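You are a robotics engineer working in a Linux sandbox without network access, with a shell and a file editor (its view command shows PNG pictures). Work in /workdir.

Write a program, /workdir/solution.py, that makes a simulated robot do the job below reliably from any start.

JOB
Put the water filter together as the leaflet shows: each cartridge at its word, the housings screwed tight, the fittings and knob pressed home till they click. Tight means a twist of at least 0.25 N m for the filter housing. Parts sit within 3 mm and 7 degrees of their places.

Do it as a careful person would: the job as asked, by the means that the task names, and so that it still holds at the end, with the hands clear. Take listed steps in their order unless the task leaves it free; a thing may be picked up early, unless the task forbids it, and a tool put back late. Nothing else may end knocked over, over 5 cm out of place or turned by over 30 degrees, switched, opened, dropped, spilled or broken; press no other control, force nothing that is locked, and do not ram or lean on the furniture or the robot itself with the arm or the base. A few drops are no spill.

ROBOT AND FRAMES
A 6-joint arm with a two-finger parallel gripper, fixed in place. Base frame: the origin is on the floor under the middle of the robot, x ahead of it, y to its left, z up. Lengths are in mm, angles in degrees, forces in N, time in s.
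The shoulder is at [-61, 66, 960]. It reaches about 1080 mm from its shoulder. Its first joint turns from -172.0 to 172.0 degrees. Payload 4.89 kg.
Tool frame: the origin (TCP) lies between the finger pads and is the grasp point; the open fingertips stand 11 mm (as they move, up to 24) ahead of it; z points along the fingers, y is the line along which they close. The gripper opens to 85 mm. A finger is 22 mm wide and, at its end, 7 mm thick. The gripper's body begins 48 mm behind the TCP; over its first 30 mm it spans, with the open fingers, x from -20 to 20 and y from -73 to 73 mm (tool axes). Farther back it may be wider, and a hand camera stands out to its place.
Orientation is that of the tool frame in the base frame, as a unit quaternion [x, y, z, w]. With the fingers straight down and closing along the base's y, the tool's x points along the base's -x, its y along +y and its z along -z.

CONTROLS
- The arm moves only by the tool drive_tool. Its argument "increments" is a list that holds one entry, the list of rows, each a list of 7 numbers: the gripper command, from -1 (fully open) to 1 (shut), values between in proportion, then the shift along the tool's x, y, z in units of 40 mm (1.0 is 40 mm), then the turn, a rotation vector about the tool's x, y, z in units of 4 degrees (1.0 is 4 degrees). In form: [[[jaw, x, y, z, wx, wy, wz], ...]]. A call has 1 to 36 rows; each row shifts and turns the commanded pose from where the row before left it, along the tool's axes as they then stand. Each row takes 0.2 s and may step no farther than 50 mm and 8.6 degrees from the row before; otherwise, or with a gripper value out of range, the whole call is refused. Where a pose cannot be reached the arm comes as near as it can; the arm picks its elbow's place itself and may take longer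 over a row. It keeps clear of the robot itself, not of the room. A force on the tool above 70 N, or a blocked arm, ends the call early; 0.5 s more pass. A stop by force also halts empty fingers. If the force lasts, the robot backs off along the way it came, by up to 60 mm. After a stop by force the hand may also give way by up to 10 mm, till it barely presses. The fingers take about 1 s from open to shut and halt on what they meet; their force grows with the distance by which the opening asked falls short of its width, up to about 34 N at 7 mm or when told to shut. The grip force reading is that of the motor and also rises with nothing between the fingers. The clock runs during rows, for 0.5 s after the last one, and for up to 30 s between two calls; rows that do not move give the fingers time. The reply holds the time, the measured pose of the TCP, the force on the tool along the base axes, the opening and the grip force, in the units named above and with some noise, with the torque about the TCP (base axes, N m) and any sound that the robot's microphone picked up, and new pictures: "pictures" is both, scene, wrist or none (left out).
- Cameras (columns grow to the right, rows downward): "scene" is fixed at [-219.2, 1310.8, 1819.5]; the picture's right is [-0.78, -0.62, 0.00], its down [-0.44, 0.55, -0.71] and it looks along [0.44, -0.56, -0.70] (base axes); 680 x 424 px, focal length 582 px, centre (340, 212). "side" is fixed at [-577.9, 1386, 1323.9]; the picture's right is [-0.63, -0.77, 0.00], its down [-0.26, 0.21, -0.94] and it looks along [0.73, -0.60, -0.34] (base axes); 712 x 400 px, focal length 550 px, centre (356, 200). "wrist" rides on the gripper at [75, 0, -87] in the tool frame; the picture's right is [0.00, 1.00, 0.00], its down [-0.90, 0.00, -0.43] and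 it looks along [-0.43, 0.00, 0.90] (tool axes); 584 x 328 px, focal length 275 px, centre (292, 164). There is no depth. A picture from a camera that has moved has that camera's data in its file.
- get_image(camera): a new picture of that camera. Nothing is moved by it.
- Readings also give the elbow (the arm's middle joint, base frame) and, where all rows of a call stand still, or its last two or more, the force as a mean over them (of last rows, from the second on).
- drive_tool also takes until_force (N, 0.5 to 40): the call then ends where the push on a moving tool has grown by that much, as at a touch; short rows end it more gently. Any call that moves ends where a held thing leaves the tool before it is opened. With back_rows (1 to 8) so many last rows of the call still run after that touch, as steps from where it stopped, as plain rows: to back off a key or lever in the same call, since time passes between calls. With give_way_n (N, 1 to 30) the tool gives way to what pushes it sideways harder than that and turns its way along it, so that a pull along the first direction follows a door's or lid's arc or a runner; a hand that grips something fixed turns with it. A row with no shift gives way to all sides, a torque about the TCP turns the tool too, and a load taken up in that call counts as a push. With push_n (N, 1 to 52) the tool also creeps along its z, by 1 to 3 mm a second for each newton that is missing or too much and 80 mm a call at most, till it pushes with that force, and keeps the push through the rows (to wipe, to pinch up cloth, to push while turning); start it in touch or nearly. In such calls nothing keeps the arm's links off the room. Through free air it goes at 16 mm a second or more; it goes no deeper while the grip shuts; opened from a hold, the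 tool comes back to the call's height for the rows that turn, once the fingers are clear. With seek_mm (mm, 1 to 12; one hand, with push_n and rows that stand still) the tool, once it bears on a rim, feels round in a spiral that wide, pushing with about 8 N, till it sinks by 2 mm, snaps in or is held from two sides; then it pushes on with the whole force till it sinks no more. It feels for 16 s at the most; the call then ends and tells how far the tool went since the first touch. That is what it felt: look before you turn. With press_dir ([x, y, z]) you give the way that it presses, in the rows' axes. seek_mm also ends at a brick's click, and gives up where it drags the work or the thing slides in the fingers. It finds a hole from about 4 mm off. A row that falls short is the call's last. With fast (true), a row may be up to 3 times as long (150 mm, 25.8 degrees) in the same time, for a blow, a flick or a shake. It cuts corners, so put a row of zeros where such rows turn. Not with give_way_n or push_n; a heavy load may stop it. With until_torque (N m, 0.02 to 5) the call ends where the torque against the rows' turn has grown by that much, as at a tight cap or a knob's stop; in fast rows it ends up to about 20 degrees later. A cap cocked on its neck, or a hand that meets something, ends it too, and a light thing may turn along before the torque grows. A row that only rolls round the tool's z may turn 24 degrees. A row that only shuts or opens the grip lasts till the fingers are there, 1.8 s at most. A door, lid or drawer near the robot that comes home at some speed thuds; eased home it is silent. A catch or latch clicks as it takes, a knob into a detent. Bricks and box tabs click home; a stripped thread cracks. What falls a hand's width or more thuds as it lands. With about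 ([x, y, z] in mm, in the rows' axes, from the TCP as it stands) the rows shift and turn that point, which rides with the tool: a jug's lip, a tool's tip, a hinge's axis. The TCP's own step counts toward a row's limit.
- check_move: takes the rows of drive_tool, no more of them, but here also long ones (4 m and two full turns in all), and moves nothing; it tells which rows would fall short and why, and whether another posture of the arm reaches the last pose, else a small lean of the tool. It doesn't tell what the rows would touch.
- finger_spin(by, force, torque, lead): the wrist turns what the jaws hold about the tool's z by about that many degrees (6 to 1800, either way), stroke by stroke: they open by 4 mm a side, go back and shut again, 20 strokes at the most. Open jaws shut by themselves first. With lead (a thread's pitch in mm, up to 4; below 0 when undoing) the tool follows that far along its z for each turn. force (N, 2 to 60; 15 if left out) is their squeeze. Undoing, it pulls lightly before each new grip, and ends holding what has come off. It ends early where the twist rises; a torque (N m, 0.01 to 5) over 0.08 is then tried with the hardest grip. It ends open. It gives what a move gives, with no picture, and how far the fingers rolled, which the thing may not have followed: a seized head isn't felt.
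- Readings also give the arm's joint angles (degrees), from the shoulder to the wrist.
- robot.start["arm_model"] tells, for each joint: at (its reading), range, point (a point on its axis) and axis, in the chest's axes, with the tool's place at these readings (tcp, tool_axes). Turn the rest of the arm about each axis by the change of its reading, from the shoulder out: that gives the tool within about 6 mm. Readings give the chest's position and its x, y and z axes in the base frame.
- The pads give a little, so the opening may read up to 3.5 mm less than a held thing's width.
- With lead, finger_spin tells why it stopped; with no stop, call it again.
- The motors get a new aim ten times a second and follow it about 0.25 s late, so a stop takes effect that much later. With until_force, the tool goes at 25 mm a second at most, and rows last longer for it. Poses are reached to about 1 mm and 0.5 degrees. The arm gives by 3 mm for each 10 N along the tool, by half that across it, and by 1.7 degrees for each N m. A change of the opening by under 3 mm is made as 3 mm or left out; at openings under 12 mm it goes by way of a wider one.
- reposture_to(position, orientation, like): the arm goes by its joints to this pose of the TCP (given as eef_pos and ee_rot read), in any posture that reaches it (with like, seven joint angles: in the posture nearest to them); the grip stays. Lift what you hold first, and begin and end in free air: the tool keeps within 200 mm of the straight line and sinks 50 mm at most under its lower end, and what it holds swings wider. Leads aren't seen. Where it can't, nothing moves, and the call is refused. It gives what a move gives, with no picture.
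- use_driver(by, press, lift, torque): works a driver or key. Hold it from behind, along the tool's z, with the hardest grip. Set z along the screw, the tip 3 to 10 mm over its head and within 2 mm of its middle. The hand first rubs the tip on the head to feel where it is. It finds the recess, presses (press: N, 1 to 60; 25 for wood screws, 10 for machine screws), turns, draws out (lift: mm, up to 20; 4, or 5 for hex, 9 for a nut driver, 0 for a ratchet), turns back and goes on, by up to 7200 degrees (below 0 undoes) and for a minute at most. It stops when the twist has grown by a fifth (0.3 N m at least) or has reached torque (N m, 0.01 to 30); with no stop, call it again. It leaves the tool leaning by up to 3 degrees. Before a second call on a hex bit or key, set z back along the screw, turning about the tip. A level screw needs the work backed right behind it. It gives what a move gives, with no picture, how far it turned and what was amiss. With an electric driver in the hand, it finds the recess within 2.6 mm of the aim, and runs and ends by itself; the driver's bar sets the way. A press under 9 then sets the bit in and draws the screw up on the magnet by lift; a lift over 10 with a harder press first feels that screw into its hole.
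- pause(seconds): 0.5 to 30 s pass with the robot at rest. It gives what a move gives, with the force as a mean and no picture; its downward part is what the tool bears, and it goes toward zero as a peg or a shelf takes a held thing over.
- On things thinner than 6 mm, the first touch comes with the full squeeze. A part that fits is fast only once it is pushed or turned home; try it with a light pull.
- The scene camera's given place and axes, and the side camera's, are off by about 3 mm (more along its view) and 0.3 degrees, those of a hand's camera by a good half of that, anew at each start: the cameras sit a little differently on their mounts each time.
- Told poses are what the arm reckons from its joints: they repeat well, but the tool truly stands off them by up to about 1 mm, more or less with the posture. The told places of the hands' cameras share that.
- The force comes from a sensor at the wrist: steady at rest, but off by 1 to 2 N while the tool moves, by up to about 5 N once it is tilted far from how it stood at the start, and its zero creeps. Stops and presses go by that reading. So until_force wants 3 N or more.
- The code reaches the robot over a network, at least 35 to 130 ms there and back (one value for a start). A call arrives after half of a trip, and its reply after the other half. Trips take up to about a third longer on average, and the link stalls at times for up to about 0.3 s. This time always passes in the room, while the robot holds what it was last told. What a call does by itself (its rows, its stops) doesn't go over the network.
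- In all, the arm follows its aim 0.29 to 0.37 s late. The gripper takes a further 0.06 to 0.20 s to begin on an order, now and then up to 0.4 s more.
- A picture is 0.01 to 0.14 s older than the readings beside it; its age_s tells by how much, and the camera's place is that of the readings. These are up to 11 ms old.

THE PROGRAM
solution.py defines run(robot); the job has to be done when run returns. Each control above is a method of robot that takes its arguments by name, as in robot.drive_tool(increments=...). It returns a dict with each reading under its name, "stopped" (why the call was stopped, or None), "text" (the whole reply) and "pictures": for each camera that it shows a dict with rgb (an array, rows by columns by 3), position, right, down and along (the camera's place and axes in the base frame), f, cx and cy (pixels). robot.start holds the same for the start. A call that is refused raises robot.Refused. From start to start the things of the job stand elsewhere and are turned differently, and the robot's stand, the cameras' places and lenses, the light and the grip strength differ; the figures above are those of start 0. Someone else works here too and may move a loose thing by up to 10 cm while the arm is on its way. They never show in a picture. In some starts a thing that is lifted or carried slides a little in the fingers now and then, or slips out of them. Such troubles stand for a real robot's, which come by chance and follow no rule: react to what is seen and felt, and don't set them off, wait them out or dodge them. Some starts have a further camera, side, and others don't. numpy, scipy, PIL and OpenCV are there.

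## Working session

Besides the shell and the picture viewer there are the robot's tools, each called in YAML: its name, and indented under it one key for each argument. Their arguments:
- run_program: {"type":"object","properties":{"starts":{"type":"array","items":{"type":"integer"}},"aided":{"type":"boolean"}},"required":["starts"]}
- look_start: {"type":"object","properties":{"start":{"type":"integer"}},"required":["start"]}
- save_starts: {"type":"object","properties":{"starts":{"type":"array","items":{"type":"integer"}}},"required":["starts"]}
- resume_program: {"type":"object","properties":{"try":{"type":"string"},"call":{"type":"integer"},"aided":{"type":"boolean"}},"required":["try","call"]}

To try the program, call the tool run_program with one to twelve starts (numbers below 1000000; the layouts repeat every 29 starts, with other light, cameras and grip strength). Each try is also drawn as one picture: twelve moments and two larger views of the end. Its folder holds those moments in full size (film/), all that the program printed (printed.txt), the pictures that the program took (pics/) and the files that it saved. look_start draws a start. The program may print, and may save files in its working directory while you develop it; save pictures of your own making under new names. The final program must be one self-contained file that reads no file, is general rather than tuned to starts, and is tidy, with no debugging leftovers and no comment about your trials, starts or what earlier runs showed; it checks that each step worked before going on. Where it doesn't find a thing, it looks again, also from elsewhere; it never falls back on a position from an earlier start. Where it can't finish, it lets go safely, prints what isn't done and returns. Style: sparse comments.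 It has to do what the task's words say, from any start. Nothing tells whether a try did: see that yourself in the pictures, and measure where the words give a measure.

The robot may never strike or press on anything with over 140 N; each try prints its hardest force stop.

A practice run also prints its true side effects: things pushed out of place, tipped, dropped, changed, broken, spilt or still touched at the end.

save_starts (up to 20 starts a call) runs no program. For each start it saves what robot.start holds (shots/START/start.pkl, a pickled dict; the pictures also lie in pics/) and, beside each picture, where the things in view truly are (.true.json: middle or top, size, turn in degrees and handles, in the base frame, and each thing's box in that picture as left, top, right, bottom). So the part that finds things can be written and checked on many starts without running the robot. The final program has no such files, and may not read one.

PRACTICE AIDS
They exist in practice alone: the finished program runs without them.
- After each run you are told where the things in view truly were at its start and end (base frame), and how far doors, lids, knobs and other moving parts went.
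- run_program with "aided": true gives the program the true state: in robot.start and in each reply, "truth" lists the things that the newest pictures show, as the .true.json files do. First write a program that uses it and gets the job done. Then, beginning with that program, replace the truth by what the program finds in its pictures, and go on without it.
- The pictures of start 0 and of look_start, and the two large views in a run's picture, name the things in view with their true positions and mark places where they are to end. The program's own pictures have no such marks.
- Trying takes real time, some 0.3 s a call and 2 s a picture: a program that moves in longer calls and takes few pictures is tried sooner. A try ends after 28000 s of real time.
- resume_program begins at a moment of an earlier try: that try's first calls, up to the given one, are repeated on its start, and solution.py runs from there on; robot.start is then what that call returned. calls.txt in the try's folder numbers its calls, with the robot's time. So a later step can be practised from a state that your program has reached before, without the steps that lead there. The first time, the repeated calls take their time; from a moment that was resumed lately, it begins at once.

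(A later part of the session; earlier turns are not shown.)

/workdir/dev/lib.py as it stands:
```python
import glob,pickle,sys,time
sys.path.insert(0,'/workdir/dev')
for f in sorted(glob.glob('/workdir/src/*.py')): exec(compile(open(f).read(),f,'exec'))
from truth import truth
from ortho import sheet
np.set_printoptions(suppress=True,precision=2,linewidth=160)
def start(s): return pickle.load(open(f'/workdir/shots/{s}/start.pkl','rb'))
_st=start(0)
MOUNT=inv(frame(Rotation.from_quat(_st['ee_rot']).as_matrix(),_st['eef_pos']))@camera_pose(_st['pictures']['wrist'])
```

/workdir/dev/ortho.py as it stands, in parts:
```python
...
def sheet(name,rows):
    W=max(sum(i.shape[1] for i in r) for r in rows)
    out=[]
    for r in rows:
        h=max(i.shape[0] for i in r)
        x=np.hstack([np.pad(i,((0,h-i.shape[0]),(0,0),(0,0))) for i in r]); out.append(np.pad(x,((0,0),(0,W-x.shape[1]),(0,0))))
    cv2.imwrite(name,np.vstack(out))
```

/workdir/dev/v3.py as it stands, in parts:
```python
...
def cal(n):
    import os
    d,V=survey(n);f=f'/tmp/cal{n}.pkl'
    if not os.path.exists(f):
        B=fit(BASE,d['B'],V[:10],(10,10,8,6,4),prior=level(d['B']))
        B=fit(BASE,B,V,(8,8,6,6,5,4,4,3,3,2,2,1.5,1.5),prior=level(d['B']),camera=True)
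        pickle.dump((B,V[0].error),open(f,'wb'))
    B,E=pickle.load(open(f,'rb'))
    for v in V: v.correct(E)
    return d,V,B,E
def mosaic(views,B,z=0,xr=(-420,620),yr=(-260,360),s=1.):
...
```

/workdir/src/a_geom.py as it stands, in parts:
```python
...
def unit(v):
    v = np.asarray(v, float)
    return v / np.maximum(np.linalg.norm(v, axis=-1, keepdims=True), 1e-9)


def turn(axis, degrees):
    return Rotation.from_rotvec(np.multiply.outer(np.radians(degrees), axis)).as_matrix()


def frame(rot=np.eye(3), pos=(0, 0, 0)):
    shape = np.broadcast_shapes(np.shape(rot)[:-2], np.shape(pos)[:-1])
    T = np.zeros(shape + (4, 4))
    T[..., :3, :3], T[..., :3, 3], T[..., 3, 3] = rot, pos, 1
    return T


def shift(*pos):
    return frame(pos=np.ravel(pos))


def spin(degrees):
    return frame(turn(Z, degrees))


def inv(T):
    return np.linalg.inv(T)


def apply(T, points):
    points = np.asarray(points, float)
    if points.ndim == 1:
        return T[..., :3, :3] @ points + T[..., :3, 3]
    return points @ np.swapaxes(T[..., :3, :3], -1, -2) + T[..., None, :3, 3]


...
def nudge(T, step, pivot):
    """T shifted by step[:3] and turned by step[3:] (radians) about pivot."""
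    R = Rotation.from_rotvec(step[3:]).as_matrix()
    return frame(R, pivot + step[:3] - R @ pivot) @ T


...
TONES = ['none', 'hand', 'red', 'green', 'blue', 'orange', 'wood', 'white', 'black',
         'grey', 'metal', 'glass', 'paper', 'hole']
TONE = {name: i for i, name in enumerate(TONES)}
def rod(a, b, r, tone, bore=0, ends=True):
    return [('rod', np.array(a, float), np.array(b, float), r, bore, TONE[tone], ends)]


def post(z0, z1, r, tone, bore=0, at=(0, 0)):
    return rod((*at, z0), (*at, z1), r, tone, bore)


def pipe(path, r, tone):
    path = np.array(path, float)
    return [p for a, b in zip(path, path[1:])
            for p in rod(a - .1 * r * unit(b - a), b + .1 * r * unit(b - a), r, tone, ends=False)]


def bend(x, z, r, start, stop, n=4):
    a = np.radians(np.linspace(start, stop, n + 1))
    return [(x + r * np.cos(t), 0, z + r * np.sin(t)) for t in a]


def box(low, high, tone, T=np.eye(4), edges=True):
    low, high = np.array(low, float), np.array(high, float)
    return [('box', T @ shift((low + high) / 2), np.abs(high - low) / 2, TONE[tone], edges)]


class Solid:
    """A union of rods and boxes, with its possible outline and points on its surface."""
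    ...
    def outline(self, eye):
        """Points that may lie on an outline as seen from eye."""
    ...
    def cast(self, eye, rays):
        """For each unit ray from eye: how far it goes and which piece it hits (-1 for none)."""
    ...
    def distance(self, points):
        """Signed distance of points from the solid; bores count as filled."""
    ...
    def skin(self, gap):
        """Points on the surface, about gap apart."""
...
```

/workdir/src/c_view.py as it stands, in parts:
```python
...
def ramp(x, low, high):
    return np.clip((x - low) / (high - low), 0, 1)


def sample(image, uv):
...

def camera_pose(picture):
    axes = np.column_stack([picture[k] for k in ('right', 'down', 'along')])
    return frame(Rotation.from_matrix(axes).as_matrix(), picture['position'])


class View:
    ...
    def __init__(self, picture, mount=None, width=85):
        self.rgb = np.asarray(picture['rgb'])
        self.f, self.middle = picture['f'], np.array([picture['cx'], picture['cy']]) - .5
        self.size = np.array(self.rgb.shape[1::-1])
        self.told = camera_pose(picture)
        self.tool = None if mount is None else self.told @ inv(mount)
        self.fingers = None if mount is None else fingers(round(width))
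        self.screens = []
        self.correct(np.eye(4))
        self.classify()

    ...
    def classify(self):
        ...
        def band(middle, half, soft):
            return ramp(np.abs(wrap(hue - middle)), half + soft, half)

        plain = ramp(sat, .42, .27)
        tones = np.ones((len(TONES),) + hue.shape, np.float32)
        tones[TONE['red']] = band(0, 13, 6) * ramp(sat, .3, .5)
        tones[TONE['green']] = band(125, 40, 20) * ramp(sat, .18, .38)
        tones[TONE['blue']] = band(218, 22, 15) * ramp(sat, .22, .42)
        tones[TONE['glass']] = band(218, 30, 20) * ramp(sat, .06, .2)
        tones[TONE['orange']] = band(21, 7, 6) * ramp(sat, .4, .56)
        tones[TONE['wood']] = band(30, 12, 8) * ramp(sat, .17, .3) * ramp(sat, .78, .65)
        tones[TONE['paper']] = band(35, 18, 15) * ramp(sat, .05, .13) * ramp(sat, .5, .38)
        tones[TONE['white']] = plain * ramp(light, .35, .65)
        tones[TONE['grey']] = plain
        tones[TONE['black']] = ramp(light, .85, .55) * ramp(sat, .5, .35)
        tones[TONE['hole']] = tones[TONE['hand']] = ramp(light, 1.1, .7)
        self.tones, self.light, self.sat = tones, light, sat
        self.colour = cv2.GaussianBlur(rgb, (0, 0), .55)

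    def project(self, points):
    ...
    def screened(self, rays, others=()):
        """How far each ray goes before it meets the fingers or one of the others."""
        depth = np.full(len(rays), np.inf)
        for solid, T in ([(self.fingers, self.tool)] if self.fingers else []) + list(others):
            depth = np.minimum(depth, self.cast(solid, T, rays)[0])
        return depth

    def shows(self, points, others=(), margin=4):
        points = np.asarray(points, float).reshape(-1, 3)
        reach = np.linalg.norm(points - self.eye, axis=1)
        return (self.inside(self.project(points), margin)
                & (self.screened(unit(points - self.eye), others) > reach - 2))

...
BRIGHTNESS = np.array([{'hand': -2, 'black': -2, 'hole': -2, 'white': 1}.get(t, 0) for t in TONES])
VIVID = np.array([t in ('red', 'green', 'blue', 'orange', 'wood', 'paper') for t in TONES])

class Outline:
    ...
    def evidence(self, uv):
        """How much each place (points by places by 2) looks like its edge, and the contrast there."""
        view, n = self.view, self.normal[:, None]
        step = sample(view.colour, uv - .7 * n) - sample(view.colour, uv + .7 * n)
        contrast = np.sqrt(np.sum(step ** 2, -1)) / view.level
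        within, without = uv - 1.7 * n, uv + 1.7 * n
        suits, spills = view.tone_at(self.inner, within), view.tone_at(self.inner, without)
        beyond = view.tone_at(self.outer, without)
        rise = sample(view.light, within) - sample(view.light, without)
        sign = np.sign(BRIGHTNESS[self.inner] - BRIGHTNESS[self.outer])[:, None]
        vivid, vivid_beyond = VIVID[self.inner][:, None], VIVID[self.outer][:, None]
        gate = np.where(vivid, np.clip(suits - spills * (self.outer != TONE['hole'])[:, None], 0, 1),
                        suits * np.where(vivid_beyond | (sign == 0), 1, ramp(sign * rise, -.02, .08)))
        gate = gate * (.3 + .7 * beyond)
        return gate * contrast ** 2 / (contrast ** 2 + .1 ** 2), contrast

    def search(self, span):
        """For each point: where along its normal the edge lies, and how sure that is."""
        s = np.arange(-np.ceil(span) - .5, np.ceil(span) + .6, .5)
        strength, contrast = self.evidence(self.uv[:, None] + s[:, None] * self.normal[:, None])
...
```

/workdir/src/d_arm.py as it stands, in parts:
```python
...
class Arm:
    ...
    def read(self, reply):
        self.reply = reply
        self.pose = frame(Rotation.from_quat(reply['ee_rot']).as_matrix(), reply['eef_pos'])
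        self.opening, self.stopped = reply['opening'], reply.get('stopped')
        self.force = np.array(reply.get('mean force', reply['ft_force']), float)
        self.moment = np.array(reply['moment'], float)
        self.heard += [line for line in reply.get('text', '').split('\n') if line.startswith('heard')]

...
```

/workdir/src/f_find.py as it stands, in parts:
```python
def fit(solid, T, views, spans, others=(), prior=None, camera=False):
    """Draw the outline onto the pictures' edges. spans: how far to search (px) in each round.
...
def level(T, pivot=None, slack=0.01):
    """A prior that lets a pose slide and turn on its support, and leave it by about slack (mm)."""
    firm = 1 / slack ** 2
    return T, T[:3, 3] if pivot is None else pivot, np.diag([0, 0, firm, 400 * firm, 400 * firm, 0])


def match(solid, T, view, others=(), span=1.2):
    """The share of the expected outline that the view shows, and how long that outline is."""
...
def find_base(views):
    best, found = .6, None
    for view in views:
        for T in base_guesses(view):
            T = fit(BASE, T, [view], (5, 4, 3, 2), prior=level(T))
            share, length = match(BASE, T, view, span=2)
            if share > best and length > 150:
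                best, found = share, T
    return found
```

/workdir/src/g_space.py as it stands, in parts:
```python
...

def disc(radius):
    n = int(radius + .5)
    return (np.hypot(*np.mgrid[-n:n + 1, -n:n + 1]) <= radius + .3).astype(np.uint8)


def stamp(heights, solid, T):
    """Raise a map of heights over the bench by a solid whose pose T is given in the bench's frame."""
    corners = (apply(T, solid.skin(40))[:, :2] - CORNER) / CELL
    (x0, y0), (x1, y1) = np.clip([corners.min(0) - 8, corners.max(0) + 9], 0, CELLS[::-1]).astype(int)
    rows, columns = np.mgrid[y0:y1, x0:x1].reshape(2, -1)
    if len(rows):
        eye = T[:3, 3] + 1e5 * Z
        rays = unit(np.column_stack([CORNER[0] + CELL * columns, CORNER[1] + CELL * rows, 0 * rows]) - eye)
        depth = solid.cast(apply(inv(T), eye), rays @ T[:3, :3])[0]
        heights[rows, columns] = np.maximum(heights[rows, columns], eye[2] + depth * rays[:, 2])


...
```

View /workdir/dev/m1.png

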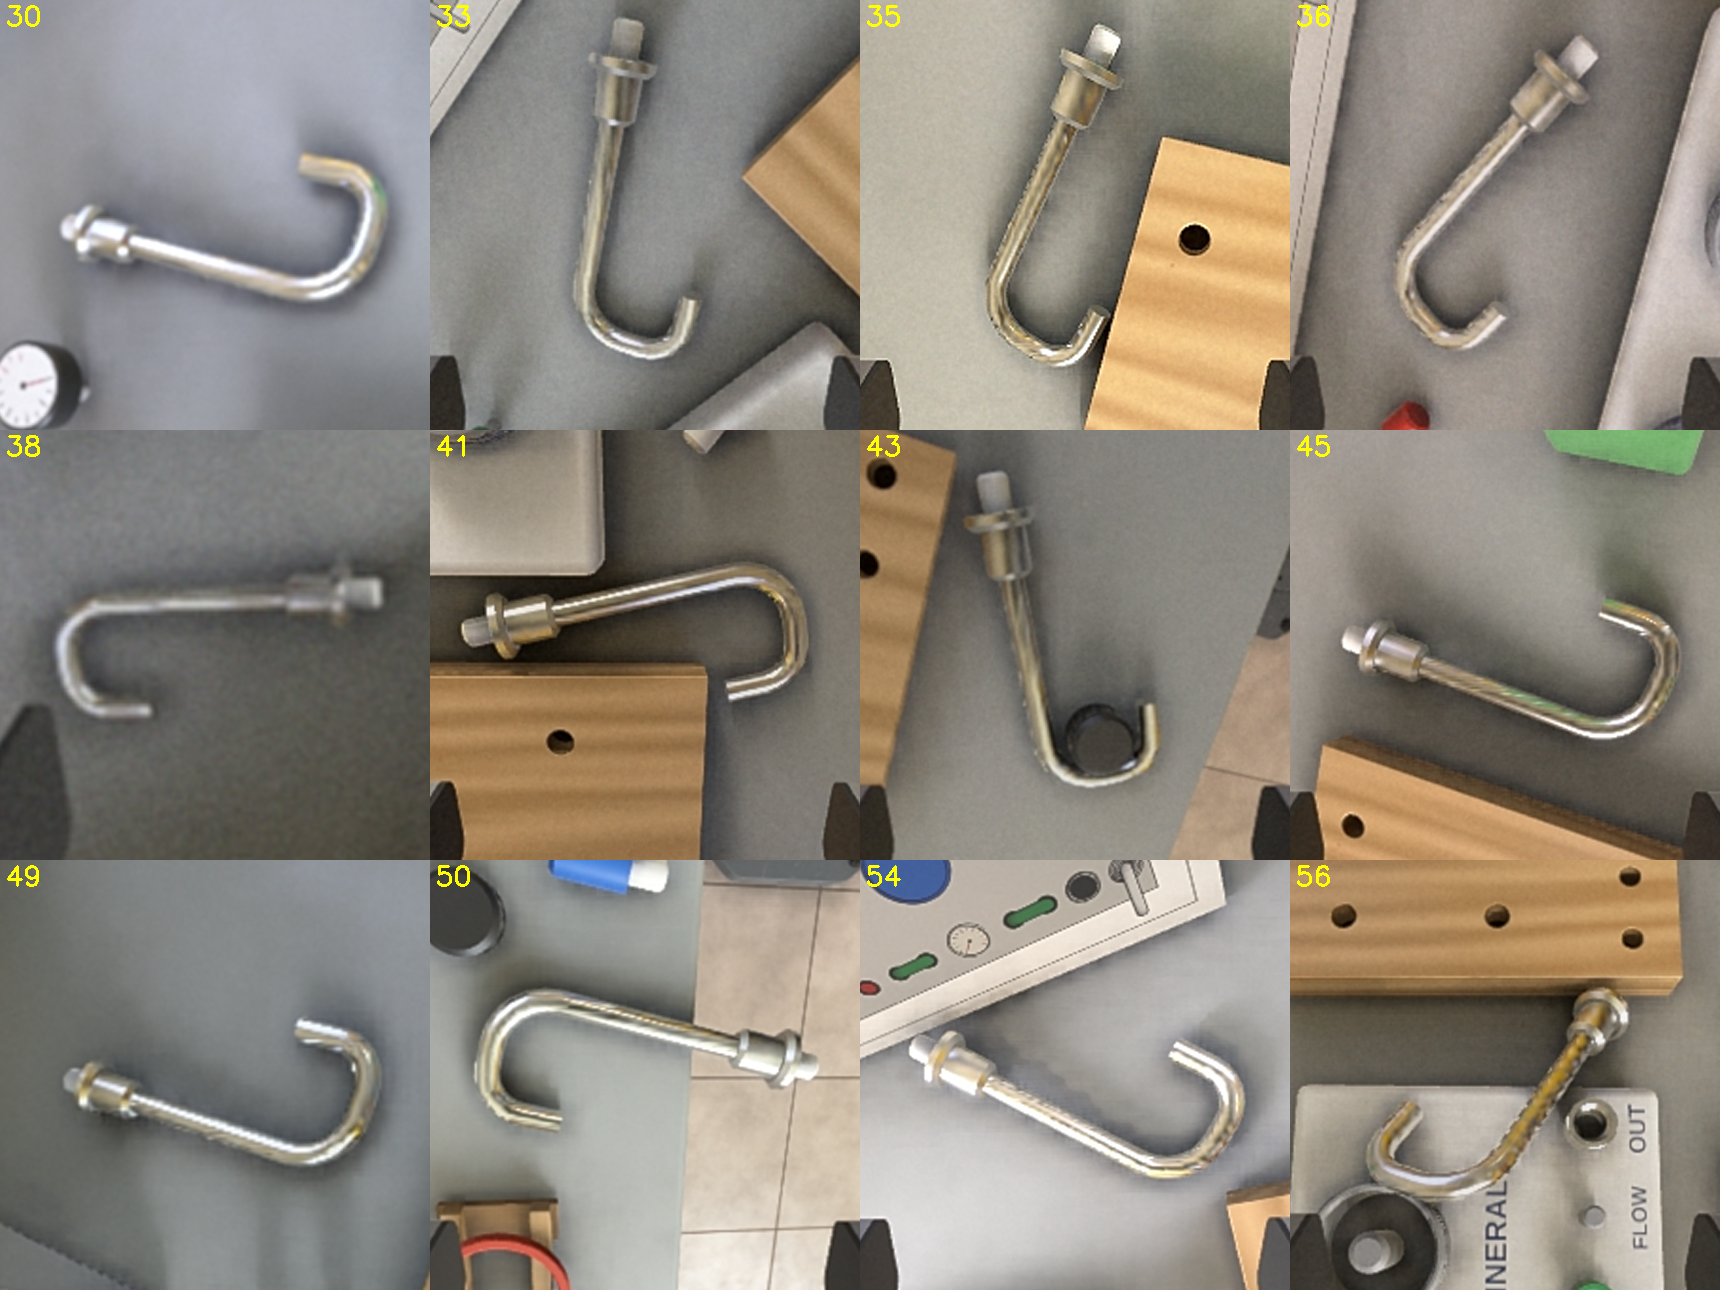

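```bash
cd /workdir && cat > src/e_parts.py <<'EOF'


# ---------------------------------------------------------------- the kit
# The base's frame has its origin on the bench, x from IN to OUT and y from the ports to the necks.
# A part's frame has its origin at the end that goes in, and lines up with the base's when it is home.

TABLE, DECK, BLOCK_TOP, RACK_TOP = 740, 28, 20, 12
NECKS, NECK_Y, PORT_Y = (-86, 0, 86), 32, -42
PORTS = {-130: 'blue', -100: 'red', -68: 'green', -40: 'green', 0: 'black', 40: 'green', 68: 'green', 130: 'metal'}
UPRIGHT = np.eye(4)
NEEDLE = 225


class Kind:
    """A sort of thing. repeat: the turn about z after which it looks the same (0: any)."""

    def __init__(self, name, pieces, rests, repeat=0, pitch=2.5, grips=None):
        self.name, self.solid, self.rests, self.repeat = name, Solid(pieces, pitch), rests, repeat
        self.points = self.solid.skin(4 if grips else 20)
        self.middle = (self.points.min(0) + self.points.max(0)) / 2
        self.radius = np.linalg.norm(self.points - self.middle, axis=1).max()
        self.make_grips = grips


def lying(height, roll=0, pitch=0):
    return shift(0, 0, height) @ frame(turn(Y, 90 + pitch) @ turn(Z, roll))


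def base_pieces():
    pieces = box((-145.8, -68.5, 0), (145.8, 68.5, 27.7), 'white') + post(27.7, 40.6, 3.9, 'grey', at=(98, PORT_Y))
    for x in NECKS:
        at = (x, NECK_Y)
        pieces += post(27.7, 44.3, 23.6, 'grey', at=at) + post(44.3, 44.35, 20.1, 'hole', at=at)
        pieces += post(44.3, 51.5, 6.7, 'grey', at=at)
    for x, tone in PORTS.items():
        pieces += post(27.7, 39.4, 7.8 if tone == 'green' else 8.8, tone, at=(x, PORT_Y))
    return pieces


def cartridge(name, tone):
    pieces = post(0, 6, 18.8, 'grey') + post(6, 50.3, 18.3, tone) + post(50.3, 64.9, 18.4, 'white')
    pieces += post(64.9, 77, 18.3, tone) + post(77, 85.5, 18.8, 'grey')
    pieces += post(85.5, 85.55, 16.9, tone, bore=10) + post(85.5, 85.55, 10, 'hole')
    return Kind(name, pieces, [UPRIGHT, lying(18.8)], grips=1)


def link_pieces():
    pieces = pipe([(-14, 0, 18.4)] + bend(-5.1, 28.2, 8.9, 180, 90) + bend(5.1, 28.2, 8.9, 90, 0) + [(14, 0, 18.4)],
                  5.7, 'green')
    for x in (-14, 14):
        pieces += post(0, 11.5, 4.15, 'white', at=(x, 0)) + post(11.5, 20.4, 6.66, 'green', at=(x, 0))
    return pieces


def spout_pieces():
    path = [(0, 0, 33)] + bend(18, 104, 18, 180, 90) + bend(27, 104, 18, 90, 0) + [(45, 0, 93)]
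    return (post(0, 12, 5, 'white') + post(12, 15, 11.8, 'metal') + post(15, 33, 8, 'metal')
            + pipe(apply(spin(-90), path), 4.5, 'metal'))


BASE = Kind('base', base_pieces(), [UPRIGHT], 360)
BLOCK = Kind('block', box((-65, -98, 0), (65, 98, BLOCK_TOP), 'wood'), [UPRIGHT], 180)
RACK = Kind('rack', box((-125, -20.5, 0), (125, -13.5, 11.8), 'wood') + box((-125, 13.5, 0), (125, 20.5, 11.8), 'wood')
            + box((-125, -13.5, 0), (-108, 13.5, 4), 'wood') + box((108, -13.5, 0), (125, 13.5, 4), 'wood'),
            [UPRIGHT], 180)
LEAFLET = Kind('leaflet', box((-205, 0, -1), (205, 300, 0), 'white', shift(0, 0, 1) @ frame(turn(X, 62))), [UPRIGHT], 360)
SEAL = Kind('seal', post(0, 5, 28.46, 'red', bore=24.2), [UPRIGHT], grips=1)
CARTRIDGES = [cartridge('silt cartridge', 'white'), cartridge('carbon cartridge', 'black'),
              cartridge('mineral cartridge', 'orange')]
HOUSING = Kind('housing', post(0, 17.4, 27.8, 'blue', bore=23) + post(17.4, 81.6, 27, 'glass')
               + post(81.6, 97.5, 27.8, 'blue'), [UPRIGHT, lying(27.8)], grips=1)
LINK = Kind('link', link_pieces(), [UPRIGHT, lying(6.9, 90, 1.5)], 180, 1.8, grips=1)
ELBOW = Kind('elbow', post(0, 11.5, 5.1, 'white') + post(11.5, 36.2, 8, 'blue')
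             + rod((0, 0, 28.2), (-22.2, 0, 28.2), 6.7, 'blue') + rod((-22.2, 0, 28.2), (-25, 0, 28.2), 5.5, 'white'),
             [lying(8, 90), lying(8, -90)], 360, 1.8, grips=1)
STOPPER = Kind('stopper', post(0, 11.5, 5, 'white') + post(11.5, 26.5, 7.6, 'red'), [lying(7.8)], 0, 1.5, grips=1)
GAUGE = Kind('gauge', post(0, 12, 5, 'white') + post(12, 21.2, 7, 'metal') + post(21.2, 34.55, 16.74, 'black')
             + post(34.55, 34.65, 14.9, 'white'), [UPRIGHT, lying(16.7)], grips=1)
KNOB = Kind('knob', post(0, 17, 12.95, 'black'), [UPRIGHT, lying(13)], pitch=2, grips=1)
SPOUT = Kind('spout', spout_pieces(), [lying(12.7, 1.8, 4.2), lying(12.7, 178.2, 4.2)], 360, grips=1)
EOF
python3 - <<'EOF'
s=open('/workdir/src/c_view.py').read()
s=s.replace("""        self.screens = []
""","")
s=s.replace("""        tones[TONE['paper']] = band(35, 18, 15) * ramp(sat, .05, .13) * ramp(sat, .5, .38)
""","")
s=s.replace("""        self.tones, self.light, self.sat = tones, light, sat
        self.colour = cv2.GaussianBlur(rgb, (0, 0), .55)
""","""        self.tones, self.light, self.pallor = tones, light, balanced.min(2) / self.level
        self.colour = cv2.GaussianBlur(rgb, (0, 0), .55)

    @functools.cached_property
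    def clear(self):
        \"\"\"Where the fingers don't hide the bench.\"\"\"
        uv = np.stack(np.meshgrid(*(np.arange(n // 4) * 4 + 1.5 for n in self.size)), -1)
        clear = np.isinf(self.screened(self.rays(uv.reshape(-1, 2)))).reshape(uv.shape[:2]).astype(np.float32)
        return cv2.resize(cv2.erode(clear, np.ones((3, 3))), tuple(self.size))

    @functools.cached_property
    def cues(self):
        \"\"\"For each tone, a map of where it stands out from its surroundings.\"\"\"
        def relative(image):
            small = cv2.medianBlur(np.clip(image[::2, ::2] * 80, 8, 255).astype(np.uint8), 51)
            return image * 80 / cv2.resize(small, tuple(self.size))
        cues = dict(zip(TONES, self.tones))
        cues['white'] = ramp(relative(self.pallor), 1, 1.25) * cues['grey']
        cues['black'] = cues['hole'] = ramp(relative(self.light), .8, .5)
        floor = cv2.morphologyEx(self.light, cv2.MORPH_OPEN, disc(np.clip(11 * self.f / (self.eye[2] - TABLE), 3, 25)))
        cues['metal'] = ramp(self.light / (floor + .05), 1.03, 1.35) * cues['grey']
        return cues
""")
s=s.replace("""def camera_pose(picture):""","""def disc(radius):
    n = int(radius + .5)
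    return (np.hypot(*np.mgrid[-n:n + 1, -n:n + 1]) <= radius + .3).astype(np.uint8)


def camera_pose(picture):""")
s=s.replace("'orange', 'wood', 'paper')","'orange', 'wood')")
s=s.replace("""        gate = gate * (.3 + .7 * beyond)
""","""        gate = gate * (.3 + .7 * beyond)
        shiny = self.inner == TONE['metal']
        if shiny.any():
            step = sample(view.colour, without[shiny]) - sample(view.colour, uv[shiny] + 3.2 * n[shiny])
            gate[shiny] /= 1 + np.sum(step ** 2, -1) / (.1 * view.level) ** 2
""")
open('/workdir/src/c_view.py','w').write(s)
s=open('/workdir/src/a_geom.py').read()
s=s.replace("'glass', 'paper', 'hole'","'glass', 'hole'")
open('/workdir/src/a_geom.py','w').write(s)
s=open('/workdir/src/g_space.py').read()
a=s.index('def disc');b=s.index('def stamp')
open('/workdir/src/g_space.py','w').write(s[:a]+s[b:])
s=open('/workdir/src/f_find.py').read()
s=s.replace('fit(BASE,','fit(BASE.solid,').replace('match(BASE,','match(BASE.solid,')
s+='''

# ---------------------------------------------------------------- finding things

class Thing:
    def __init__(self, kind, T):
        self.kind, self.T = kind, T

    @property
    def place(self):
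        return apply(self.T, self.kind.middle)

    def meets(self, other, depth=3):
        if np.linalg.norm(self.place - other.place) > self.kind.radius + other.kind.radius:
            return False
        small, large = sorted((self, other), key=lambda thing: thing.kind.radius)
        inside = large.kind.solid.distance(apply(inv(large.T) @ small.T, small.kind.points))
        return np.mean(inside < -depth) > .04 or small.kind is large.kind and np.mean(inside < 1) > .4


def screens(things, near, view=None):
    """Those of the things that may hide a part of near."""
    def close(thing):
        gap = thing.place - near.place
        return thing is not near and np.linalg.norm(gap[:2]) < thing.kind.radius + near.kind.radius + 70
    return [(thing.kind.solid, thing.T) for thing in things if close(thing)]


def support(thing, views, others=(), span=1.3):
    """The share of a thing's outline that the views show."""
    shares = np.array([match(thing.kind.solid, thing.T, view, others, span) for view in views]).reshape(-1, 2)
    return shares[:, 0] @ shares[:, 1] / (shares[:, 1].sum() + 8)


def best_views(views, thing, count):
    seen = [view for view in views if view.shows(thing.place, margin=12)[0]]
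    return sorted(seen, key=lambda view: np.linalg.norm((view.eye - thing.place) * [1.3, 1.3, 1]))[:count]


def pattern(kind, rest):
    """How a thing at rest looks from above: points, their tones, and weights for and against."""
    points = apply(rest, kind.points)
    cell = np.clip(kind.radius / 30, 1.2, 4)
    low, high = points.min(0) - 12, points.max(0) + 12
    x, y = np.meshgrid(np.arange(low[0], high[0], cell), np.arange(low[1], high[1], cell))
    eye = 1e5 * Z
    rays = unit(np.column_stack([x.ravel(), y.ravel(), 0 * x.ravel()]) - eye)
    depth, piece = (a.reshape(x.shape) for a in kind.solid.cast(apply(inv(rest), eye), rays @ rest[:3, :3]))
    gap, nearest = ndimage.distance_transform_edt(piece < 0, return_indices=True)
    tone, z = kind.solid.tone[piece][tuple(nearest)], (eye[2] + depth * rays[:, 2].reshape(x.shape))[tuple(nearest)]
    useful = (tone != TONE['grey']) & (z < 110)
    picks = [np.flatnonzero(mask & useful) for mask in (piece >= 0, (gap * cell > 3.5) & (gap * cell < 8.5))]
    picks = [np.random.default_rng(0).permutation(pick)[:70] for pick in picks]
    weight = np.r_[np.full(len(picks[0]), 1 / len(picks[0])), np.full(len(picks[1]), -.8 / len(picks[1]))]
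    pick = np.concatenate(picks)
    return np.column_stack([x.flat[pick], y.flat[pick], z.flat[pick]]), tone.flat[pick], weight


class Chart:
    """Views laid over one another on level planes above a part of the bench."""

    def __init__(self, views, bench, low, high, cell=2.5):
        self.views, self.bench, self.low, self.cell = views, bench, np.array(low, float), cell
        self.size = tuple(((np.array(high) - self.low) / cell).astype(int))
        self.layers, self.weights = {}, {}

    def warp(self, view, image, z):
        origin = apply(self.bench, (*self.low, z)) - view.eye
        lens = np.array([[view.f, 0, view.middle[0]], [0, view.f, view.middle[1]], [0, 0, 1]])
        H = lens @ view.R.T @ np.column_stack([self.bench[:3, :2] * self.cell, origin])
        return cv2.warpPerspective(image, H, self.size, flags=cv2.INTER_LINEAR | cv2.WARP_INVERSE_MAP)

    def layer(self, tone, z):
        if z not in self.weights:
            x, y = np.meshgrid(*(self.low[i] + self.cell * np.arange(self.size[i], dtype=np.float32) for i in (0, 1)))
            eyes = [apply(inv(self.bench), view.eye) for view in self.views]
            weights = [self.warp(view, view.clear, z) / (1 + ((x - e[0]) ** 2 + (y - e[1]) ** 2) / (e[2] - z) ** 2) ** 3
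                       * (e[2] > z + 40) for view, e in zip(self.views, eyes)]
            self.weights[z] = (np.array(weights) / (sum(weights) + .01)).astype(np.float32)
        if (tone, z) not in self.layers:
            self.layers[tone, z] = sum(weight * self.warp(view, view.cues[TONES[tone]], z)
                                       for view, weight in zip(self.views, self.weights[z]))
        return self.layers[tone, z]

    def guesses(self, kind, rest, count, turns=None):
        """The poses, all turns of rest, at which the chart looks most like the kind."""
        points, tones, weights = pattern(kind, rest)
        centre = apply(rest, kind.middle) * [1, 1, 0]
        if turns is None:
            repeat = kind.repeat if rest[2, 2] > .99 else 360
            turns = np.arange(0, repeat or 1, np.clip(330 / kind.radius, 3, 15))
        pad = int(1.2 * kind.radius / self.cell) + 6
        keys = [(tone, 4 * round(z / 4)) for tone, z in zip(tones, points[:, 2])]
        padded = {key: np.pad(self.layer(*key), pad) for key in set(keys)}
        w, h = self.size
        best, best_turn = np.full((h, w), -1, np.float32), np.zeros((h, w))
        for degrees in turns:
            score = np.zeros((h, w), np.float32)
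            cells = np.rint(apply(spin(degrees), points - centre)[:, :2] / self.cell).astype(int) + pad
            for key, (i, j), weight in zip(keys, cells, weights):
                score = cv2.scaleAdd(padded[key][j:j + h, i:i + w], weight, score)
            best_turn[score > best] = degrees
            best = np.maximum(best, score)
        peaks = np.argwhere((best == cv2.dilate(best, disc(7 / self.cell))) & (best > .08))
        peaks = peaks[np.argsort(-best[tuple(peaks.T)])[:count]]
        return [(best[j, i], self.bench @ shift(*(self.low + self.cell * np.array([i, j])), 0)
                 @ spin(best_turn[j, i]) @ shift(-centre) @ rest) for j, i in peaks]

    def find(self, kind, rests, known, count=1, tries=4, enough=.45, turns=None):
        """Up to count things of a kind that lie clear of the known ones, the surest first."""
        guesses = sorted((guess for rest in rests for guess in self.guesses(kind, rest, 40, turns)),
                         key=lambda guess: -guess[0])
        tried = []
        for score, T in guesses:
            thing = Thing(kind, T)
            views = best_views(self.views, thing, 4)
            if len(tried) >= tries * count or not views:
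                continue
            if any(thing.meets(other, 6) for other in known):
                continue
            others = screens(known, thing)
            starts = [T]
            if T[2, 2] < .5 and kind.repeat == 0:
                starts.append(nudge(T, np.r_[0, 0, 0, np.pi * Z], thing.place))
            fits = [Thing(kind, fit(kind.solid, S, views, (5, 4, 3, 2.5, 2, 1.5), others, level(S, thing.place)))
                    for S in starts]
            tried.append(max(((support(thing, views, others), score, thing) for thing in fits), key=lambda t: t[0]))
        found = []
        self.log = [(round(a, 2), round(float(b), 2), apply(inv(self.bench), c.place).round()) for a, b, c in tried]
        for share, score, thing in sorted(tried, key=lambda t: -t[0] - .5 * t[1]):
            if share > enough and len(found) < count and not any(thing.meets(other) for other in known + found):
                found.append(thing)
                thing.share, thing.score = share, score
        return found
'''
open('/workdir/src/f_find.py','w').write(s)
EOF
sed -i 's/fit(BASE,/fit(BASE.solid,/g' dev/v3.py
cat > dev/t2.py <<'EOF'
from v3 import *
def overlay(im,B,things,xr=(-420,620),yr=(-260,360),s=1.):
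    for t in things:
        p=apply(inv(B)@t.T,t.kind.solid.outline(apply(inv(t.T),t.place+1e4*Z)))
        for q in p: cv2.circle(im,(int((q[0]-xr[0])*s),int((yr[1]-q[1])*s)),0,(0,255,255),-1)
ims=[]
for n in eval(sys.argv[1]):
    d,V,B,E=cal(n);t0=time.time();print('start',n)
    ch=Chart(V[:10],B,(-420,-270),(480,360));known=[Thing(BASE,B)]
    tr=d['start']['truth']
    for kind,rests,count,turns in [(LEAFLET,None,1,np.arange(-12,13,2)),(BLOCK,None,1,None),(RACK,None,1,None),(HOUSING,None,3,None)]+[(k,[UPRIGHT],1,None) for k in CARTRIDGES[::-1]]+[(SEAL,[shift(0,0,12)],3,None),(LINK,None,2,None),(ELBOW,None,1,None),(STOPPER,None,1,None),(GAUGE,[UPRIGHT,shift(0,0,8)],1,None),(KNOB,[UPRIGHT],1,None),(SPOUT,None,1,None)]:
        t1=time.time()
        f=ch.find(kind,rests or kind.rests,known,count,turns=turns,enough=.2);known+=f
        c=np.array([t['centre'] for t in tr if kind.name in t['name'] and ('seal' in t['name'])==(kind is SEAL)]).reshape(-1,3)
        err=[round(float(np.linalg.norm(c-t.place,axis=1).min()),1) if len(c) else None for t in f]
        bad=len(f)<count or any(e and e>4 for e in err)
        print('  ',kind.name,[(round(float(t.share),2),round(float(t.score),2)) for t in f],err,'other',sorted([round(float(a),2) for a,b,_ in ch.log])[::-1][len(f):][:2],round(time.time()-t1,1),'BAD' if bad else '')
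    print('time',time.time()-t0)
    im=mosaic(V[:10],B,s=.85);overlay(im,B,known,s=.85);cv2.putText(im,str(n),(5,25),0,.9,(0,255,255),2);ims.append(im)
sheet('dev/m1.png',[ims[i:i+2] for i in range(0,len(ims),2)])
EOF
rm -f dev/m1.png; python3 dev/t2.py "[36,54]"
```

```text
start 36
   leaflet [(0.27, 0.55)] [None] other [0.27, 0.26] 5.4 
   block [(0.64, 0.69)] [None] other [0.2, 0.19] 1.0 
   rack [(0.32, 0.62)] [None] other [0.18, 0.18] 1.6 
   housing [(0.71, 0.9), (0.65, 0.89), (0.55, 0.86)] [1.6, 1.5, 0.9] other [0.13, 0.12] 3.8 Traceback (most recent call last):
  File "/workdir/dev/t2.py", line 13, in <module>
    f=ch.find(kind,rests or kind.rests,known,count,turns=turns,enough=.2);known+=f
  File "/workdir/src/f_find.py", line 187, in find
    guesses = sorted((guess for rest in rests for guess in self.guesses(kind, rest, 40, turns)),
                     key=lambda guess: -guess[0])
  File "/workdir/src/f_find.py", line 187, in <genexpr>
    guesses = sorted((guess for rest in rests for guess in self.guesses(kind, rest, 40, turns)),
                                                           ~~~~~~~~~~~~^^^^^^^^^^^^^^^^^^^^^^^
  File "/workdir/src/f_find.py", line 163, in guesses
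    points, tones, weights = pattern(kind, rest)
                             ~~~~~~~^^^^^^^^^^^^
  File "/workdir/src/f_find.py", line 130, in pattern
    weight = np.r_[np.full(len(picks[0]), 1 / len(picks[0])), np.full(len(picks[1]), -.8 / len(picks[1]))]
                                                                                     ~~~~^~~~~~~~~~~~~~~
ZeroDivisionError: float division by zero
```

```bash
cd /workdir && python3 - <<'EOF'
s=open('/workdir/src/f_find.py').read()
a=s.index("    gap, nearest = ndimage");b=s.index("    picks = [np.random")
s=s[:a]+"""    tone, z = kind.solid.tone[piece], eye[2] + depth * rays[:, 2].reshape(x.shape)
    telling = (piece >= 0) & (tone != TONE['grey'])
    nearest = tuple(ndimage.distance_transform_edt(~telling, return_distances=False, return_indices=True))
    tone, z, gap = tone[nearest], z[nearest], cell * ndimage.distance_transform_edt(piece < 0)
    picks = [np.flatnonzero(mask & (z < 110)) for mask in (telling, (gap > 3.5) & (gap < 8.5))]
"""+s[b:]
open('/workdir/src/f_find.py','w').write(s)
EOF
rm -f dev/m1.png; python3 dev/t2.py "[36,54]"
```

```text
start 36
   leaflet [(0.27, 0.55)] [None] other [0.27, 0.26] 6.1 
   block [(0.64, 0.69)] [None] other [0.2, 0.19] 1.0 
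   rack [(0.32, 0.62)] [None] other [0.18, 0.18] 1.4 
   housing [(0.71, 0.9), (0.65, 0.89), (0.55, 0.86)] [1.6, 1.5, 0.9] other [0.13, 0.12] 3.6 
   mineral cartridge [(0.36, 0.52)] [1.1] other [0.05, 0.04] 0.7 
   carbon cartridge [(0.52, 0.51)] [1.0] other [0.12, 0.11] 0.6 
   silt cartridge [(0.69, 0.61)] [0.9] other [0.69, 0.24] 0.6 
   seal [(0.73, 0.87)] [0.7] other [0.16, 0.12] 1.4 BAD
   link [(0.77, 0.73), (0.63, 0.72)] [1.6, 1.9] other [0.12, 0.1] 1.9 
   elbow [(0.66, 0.72)] [0.3] other [0.34, 0.33] 1.1 
   stopper [(0.82, 0.74)] [0.8] other [0.17, 0.13] 1.3 
   gauge [] [] other [0.03, 0.01] 0.5 BAD
   knob [(0.84, 0.83)] [None] other [0.19, 0.14] 0.3 
   spout [(0.53, 0.7)] [1.8] other [0.45, 0.31] 1.9 
time 22.42802667617798
start 54
   leaflet [(0.47, 0.41)] [None] other [0.13, 0.13] 1.9 
   block [(0.71, 0.73)] [None] other [0.27, 0.23] 1.2 
   rack [(0.51, 0.61)] [None] other [0.51, 0.4] 1.4 
   housing [(0.63, 0.86), (0.63, 0.8), (0.61, 0.74)] [1.2, 0.3, 1.1] other [0.11, 0.09] 4.1 
   mineral cartridge [(0.5, 0.53)] [0.3] other [0.1, 0.07] 1.0 
   carbon cartridge [(0.4, 0.55)] [0.9] other [0.11, 0.09] 0.7 
   silt cartridge [(0.73, 0.6)] [0.6] other [0.21, 0.15] 0.7 
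   seal [(0.82, 0.9), (0.83, 0.86), (0.78, 0.84)] [1.2, 1.0, 0.7] other [0.14, 0.13] 1.6 
   link [(0.7, 0.76), (0.69, 0.65)] [1.7, 1.6] other [0.14, 0.14] 1.4 
   elbow [(0.82, 0.82)] [0.9] other [0.41, 0.39] 0.9 
   stopper [(0.81, 0.63)] [0.3] other [0.1, 0.1] 1.2 
   gauge [] [] other [0.02, 0.01] 0.5 BAD
   knob [(0.82, 0.76)] [None] other [0.24, 0.13] 0.3 
   spout [(0.54, 0.76)] [1.9] other [0.41, 0.32] 1.9 
time 18.868635892868042
```

View /workdir/dev/m1.png

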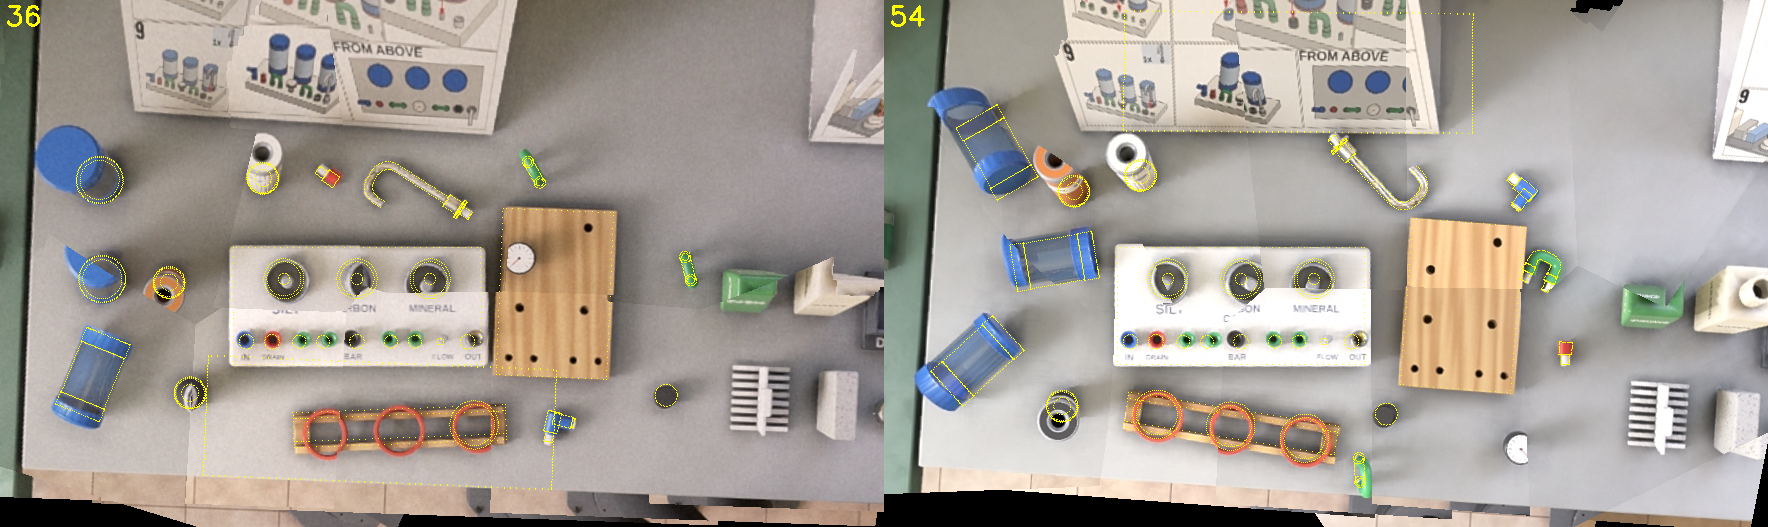

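```bash
cd /workdir && python3 - <<'EOF'
s=open('/workdir/src/f_find.py').read()
s=s.replace("""    tone, z, gap = tone[nearest], z[nearest], cell * ndimage.distance_transform_edt(piece < 0)
""","""    tone = np.where(telling, tone, np.bincount(tone[telling]).argmax())
    z, gap = z[nearest], cell * ndimage.distance_transform_edt(piece < 0)
""")
open('/workdir/src/f_find.py','w').write(s)
s=open('/workdir/src/c_view.py').read()
s=s.replace("""    @functools.cached_property
    def cues(self):""","""    @functools.cached_property
    def bare(self):
        \"\"\"Where the picture shows a wide, even surface.\"\"\"
        smooth = np.log(cv2.GaussianBlur(self.rgb.astype(np.float32), (0, 0), 1.1) + 25)
        slope = np.hypot(cv2.Sobel(smooth, -1, 1, 0), cv2.Sobel(smooth, -1, 0, 1)).max(2) / 8
        even = (slope < np.clip(3.2 * np.percentile(slope, 30), .012, .025)) & (self.clear > .5)
        _, labels, stats, _ = cv2.connectedComponentsWithStats(
            cv2.morphologyEx(even.astype(np.uint8), cv2.MORPH_OPEN, disc(2.5)), connectivity=4)
        wide = (stats[labels, cv2.CC_STAT_AREA] > 9000) & (labels > 0)
        return cv2.morphologyEx(wide.astype(np.float32), cv2.MORPH_CLOSE, disc(2))

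    @functools.cached_property
    def cues(self):""")
open('/workdir/src/c_view.py','w').write(s)
EOF
cat > dev/t3.py <<'EOF'
from v3 import *
rows=[]
for n in (36,54,38,50,30,45):
    d,V,B,E=cal(n);r=[]
    for i in (0,1,4,8):
        v=V[i];im=v.rgb[...,::-1].copy();m=v.bare>.5;im[m]=(im[m]*[1,.5,1]).astype(np.uint8);r.append(cv2.resize(im,None,fx=.75,fy=.75,interpolation=cv2.INTER_AREA))
    rows.append(r)
sheet('dev/m1.png',rows)
EOF
rm -f dev/m1.png; python3 dev/t3.py
```

```text
(no output)
```

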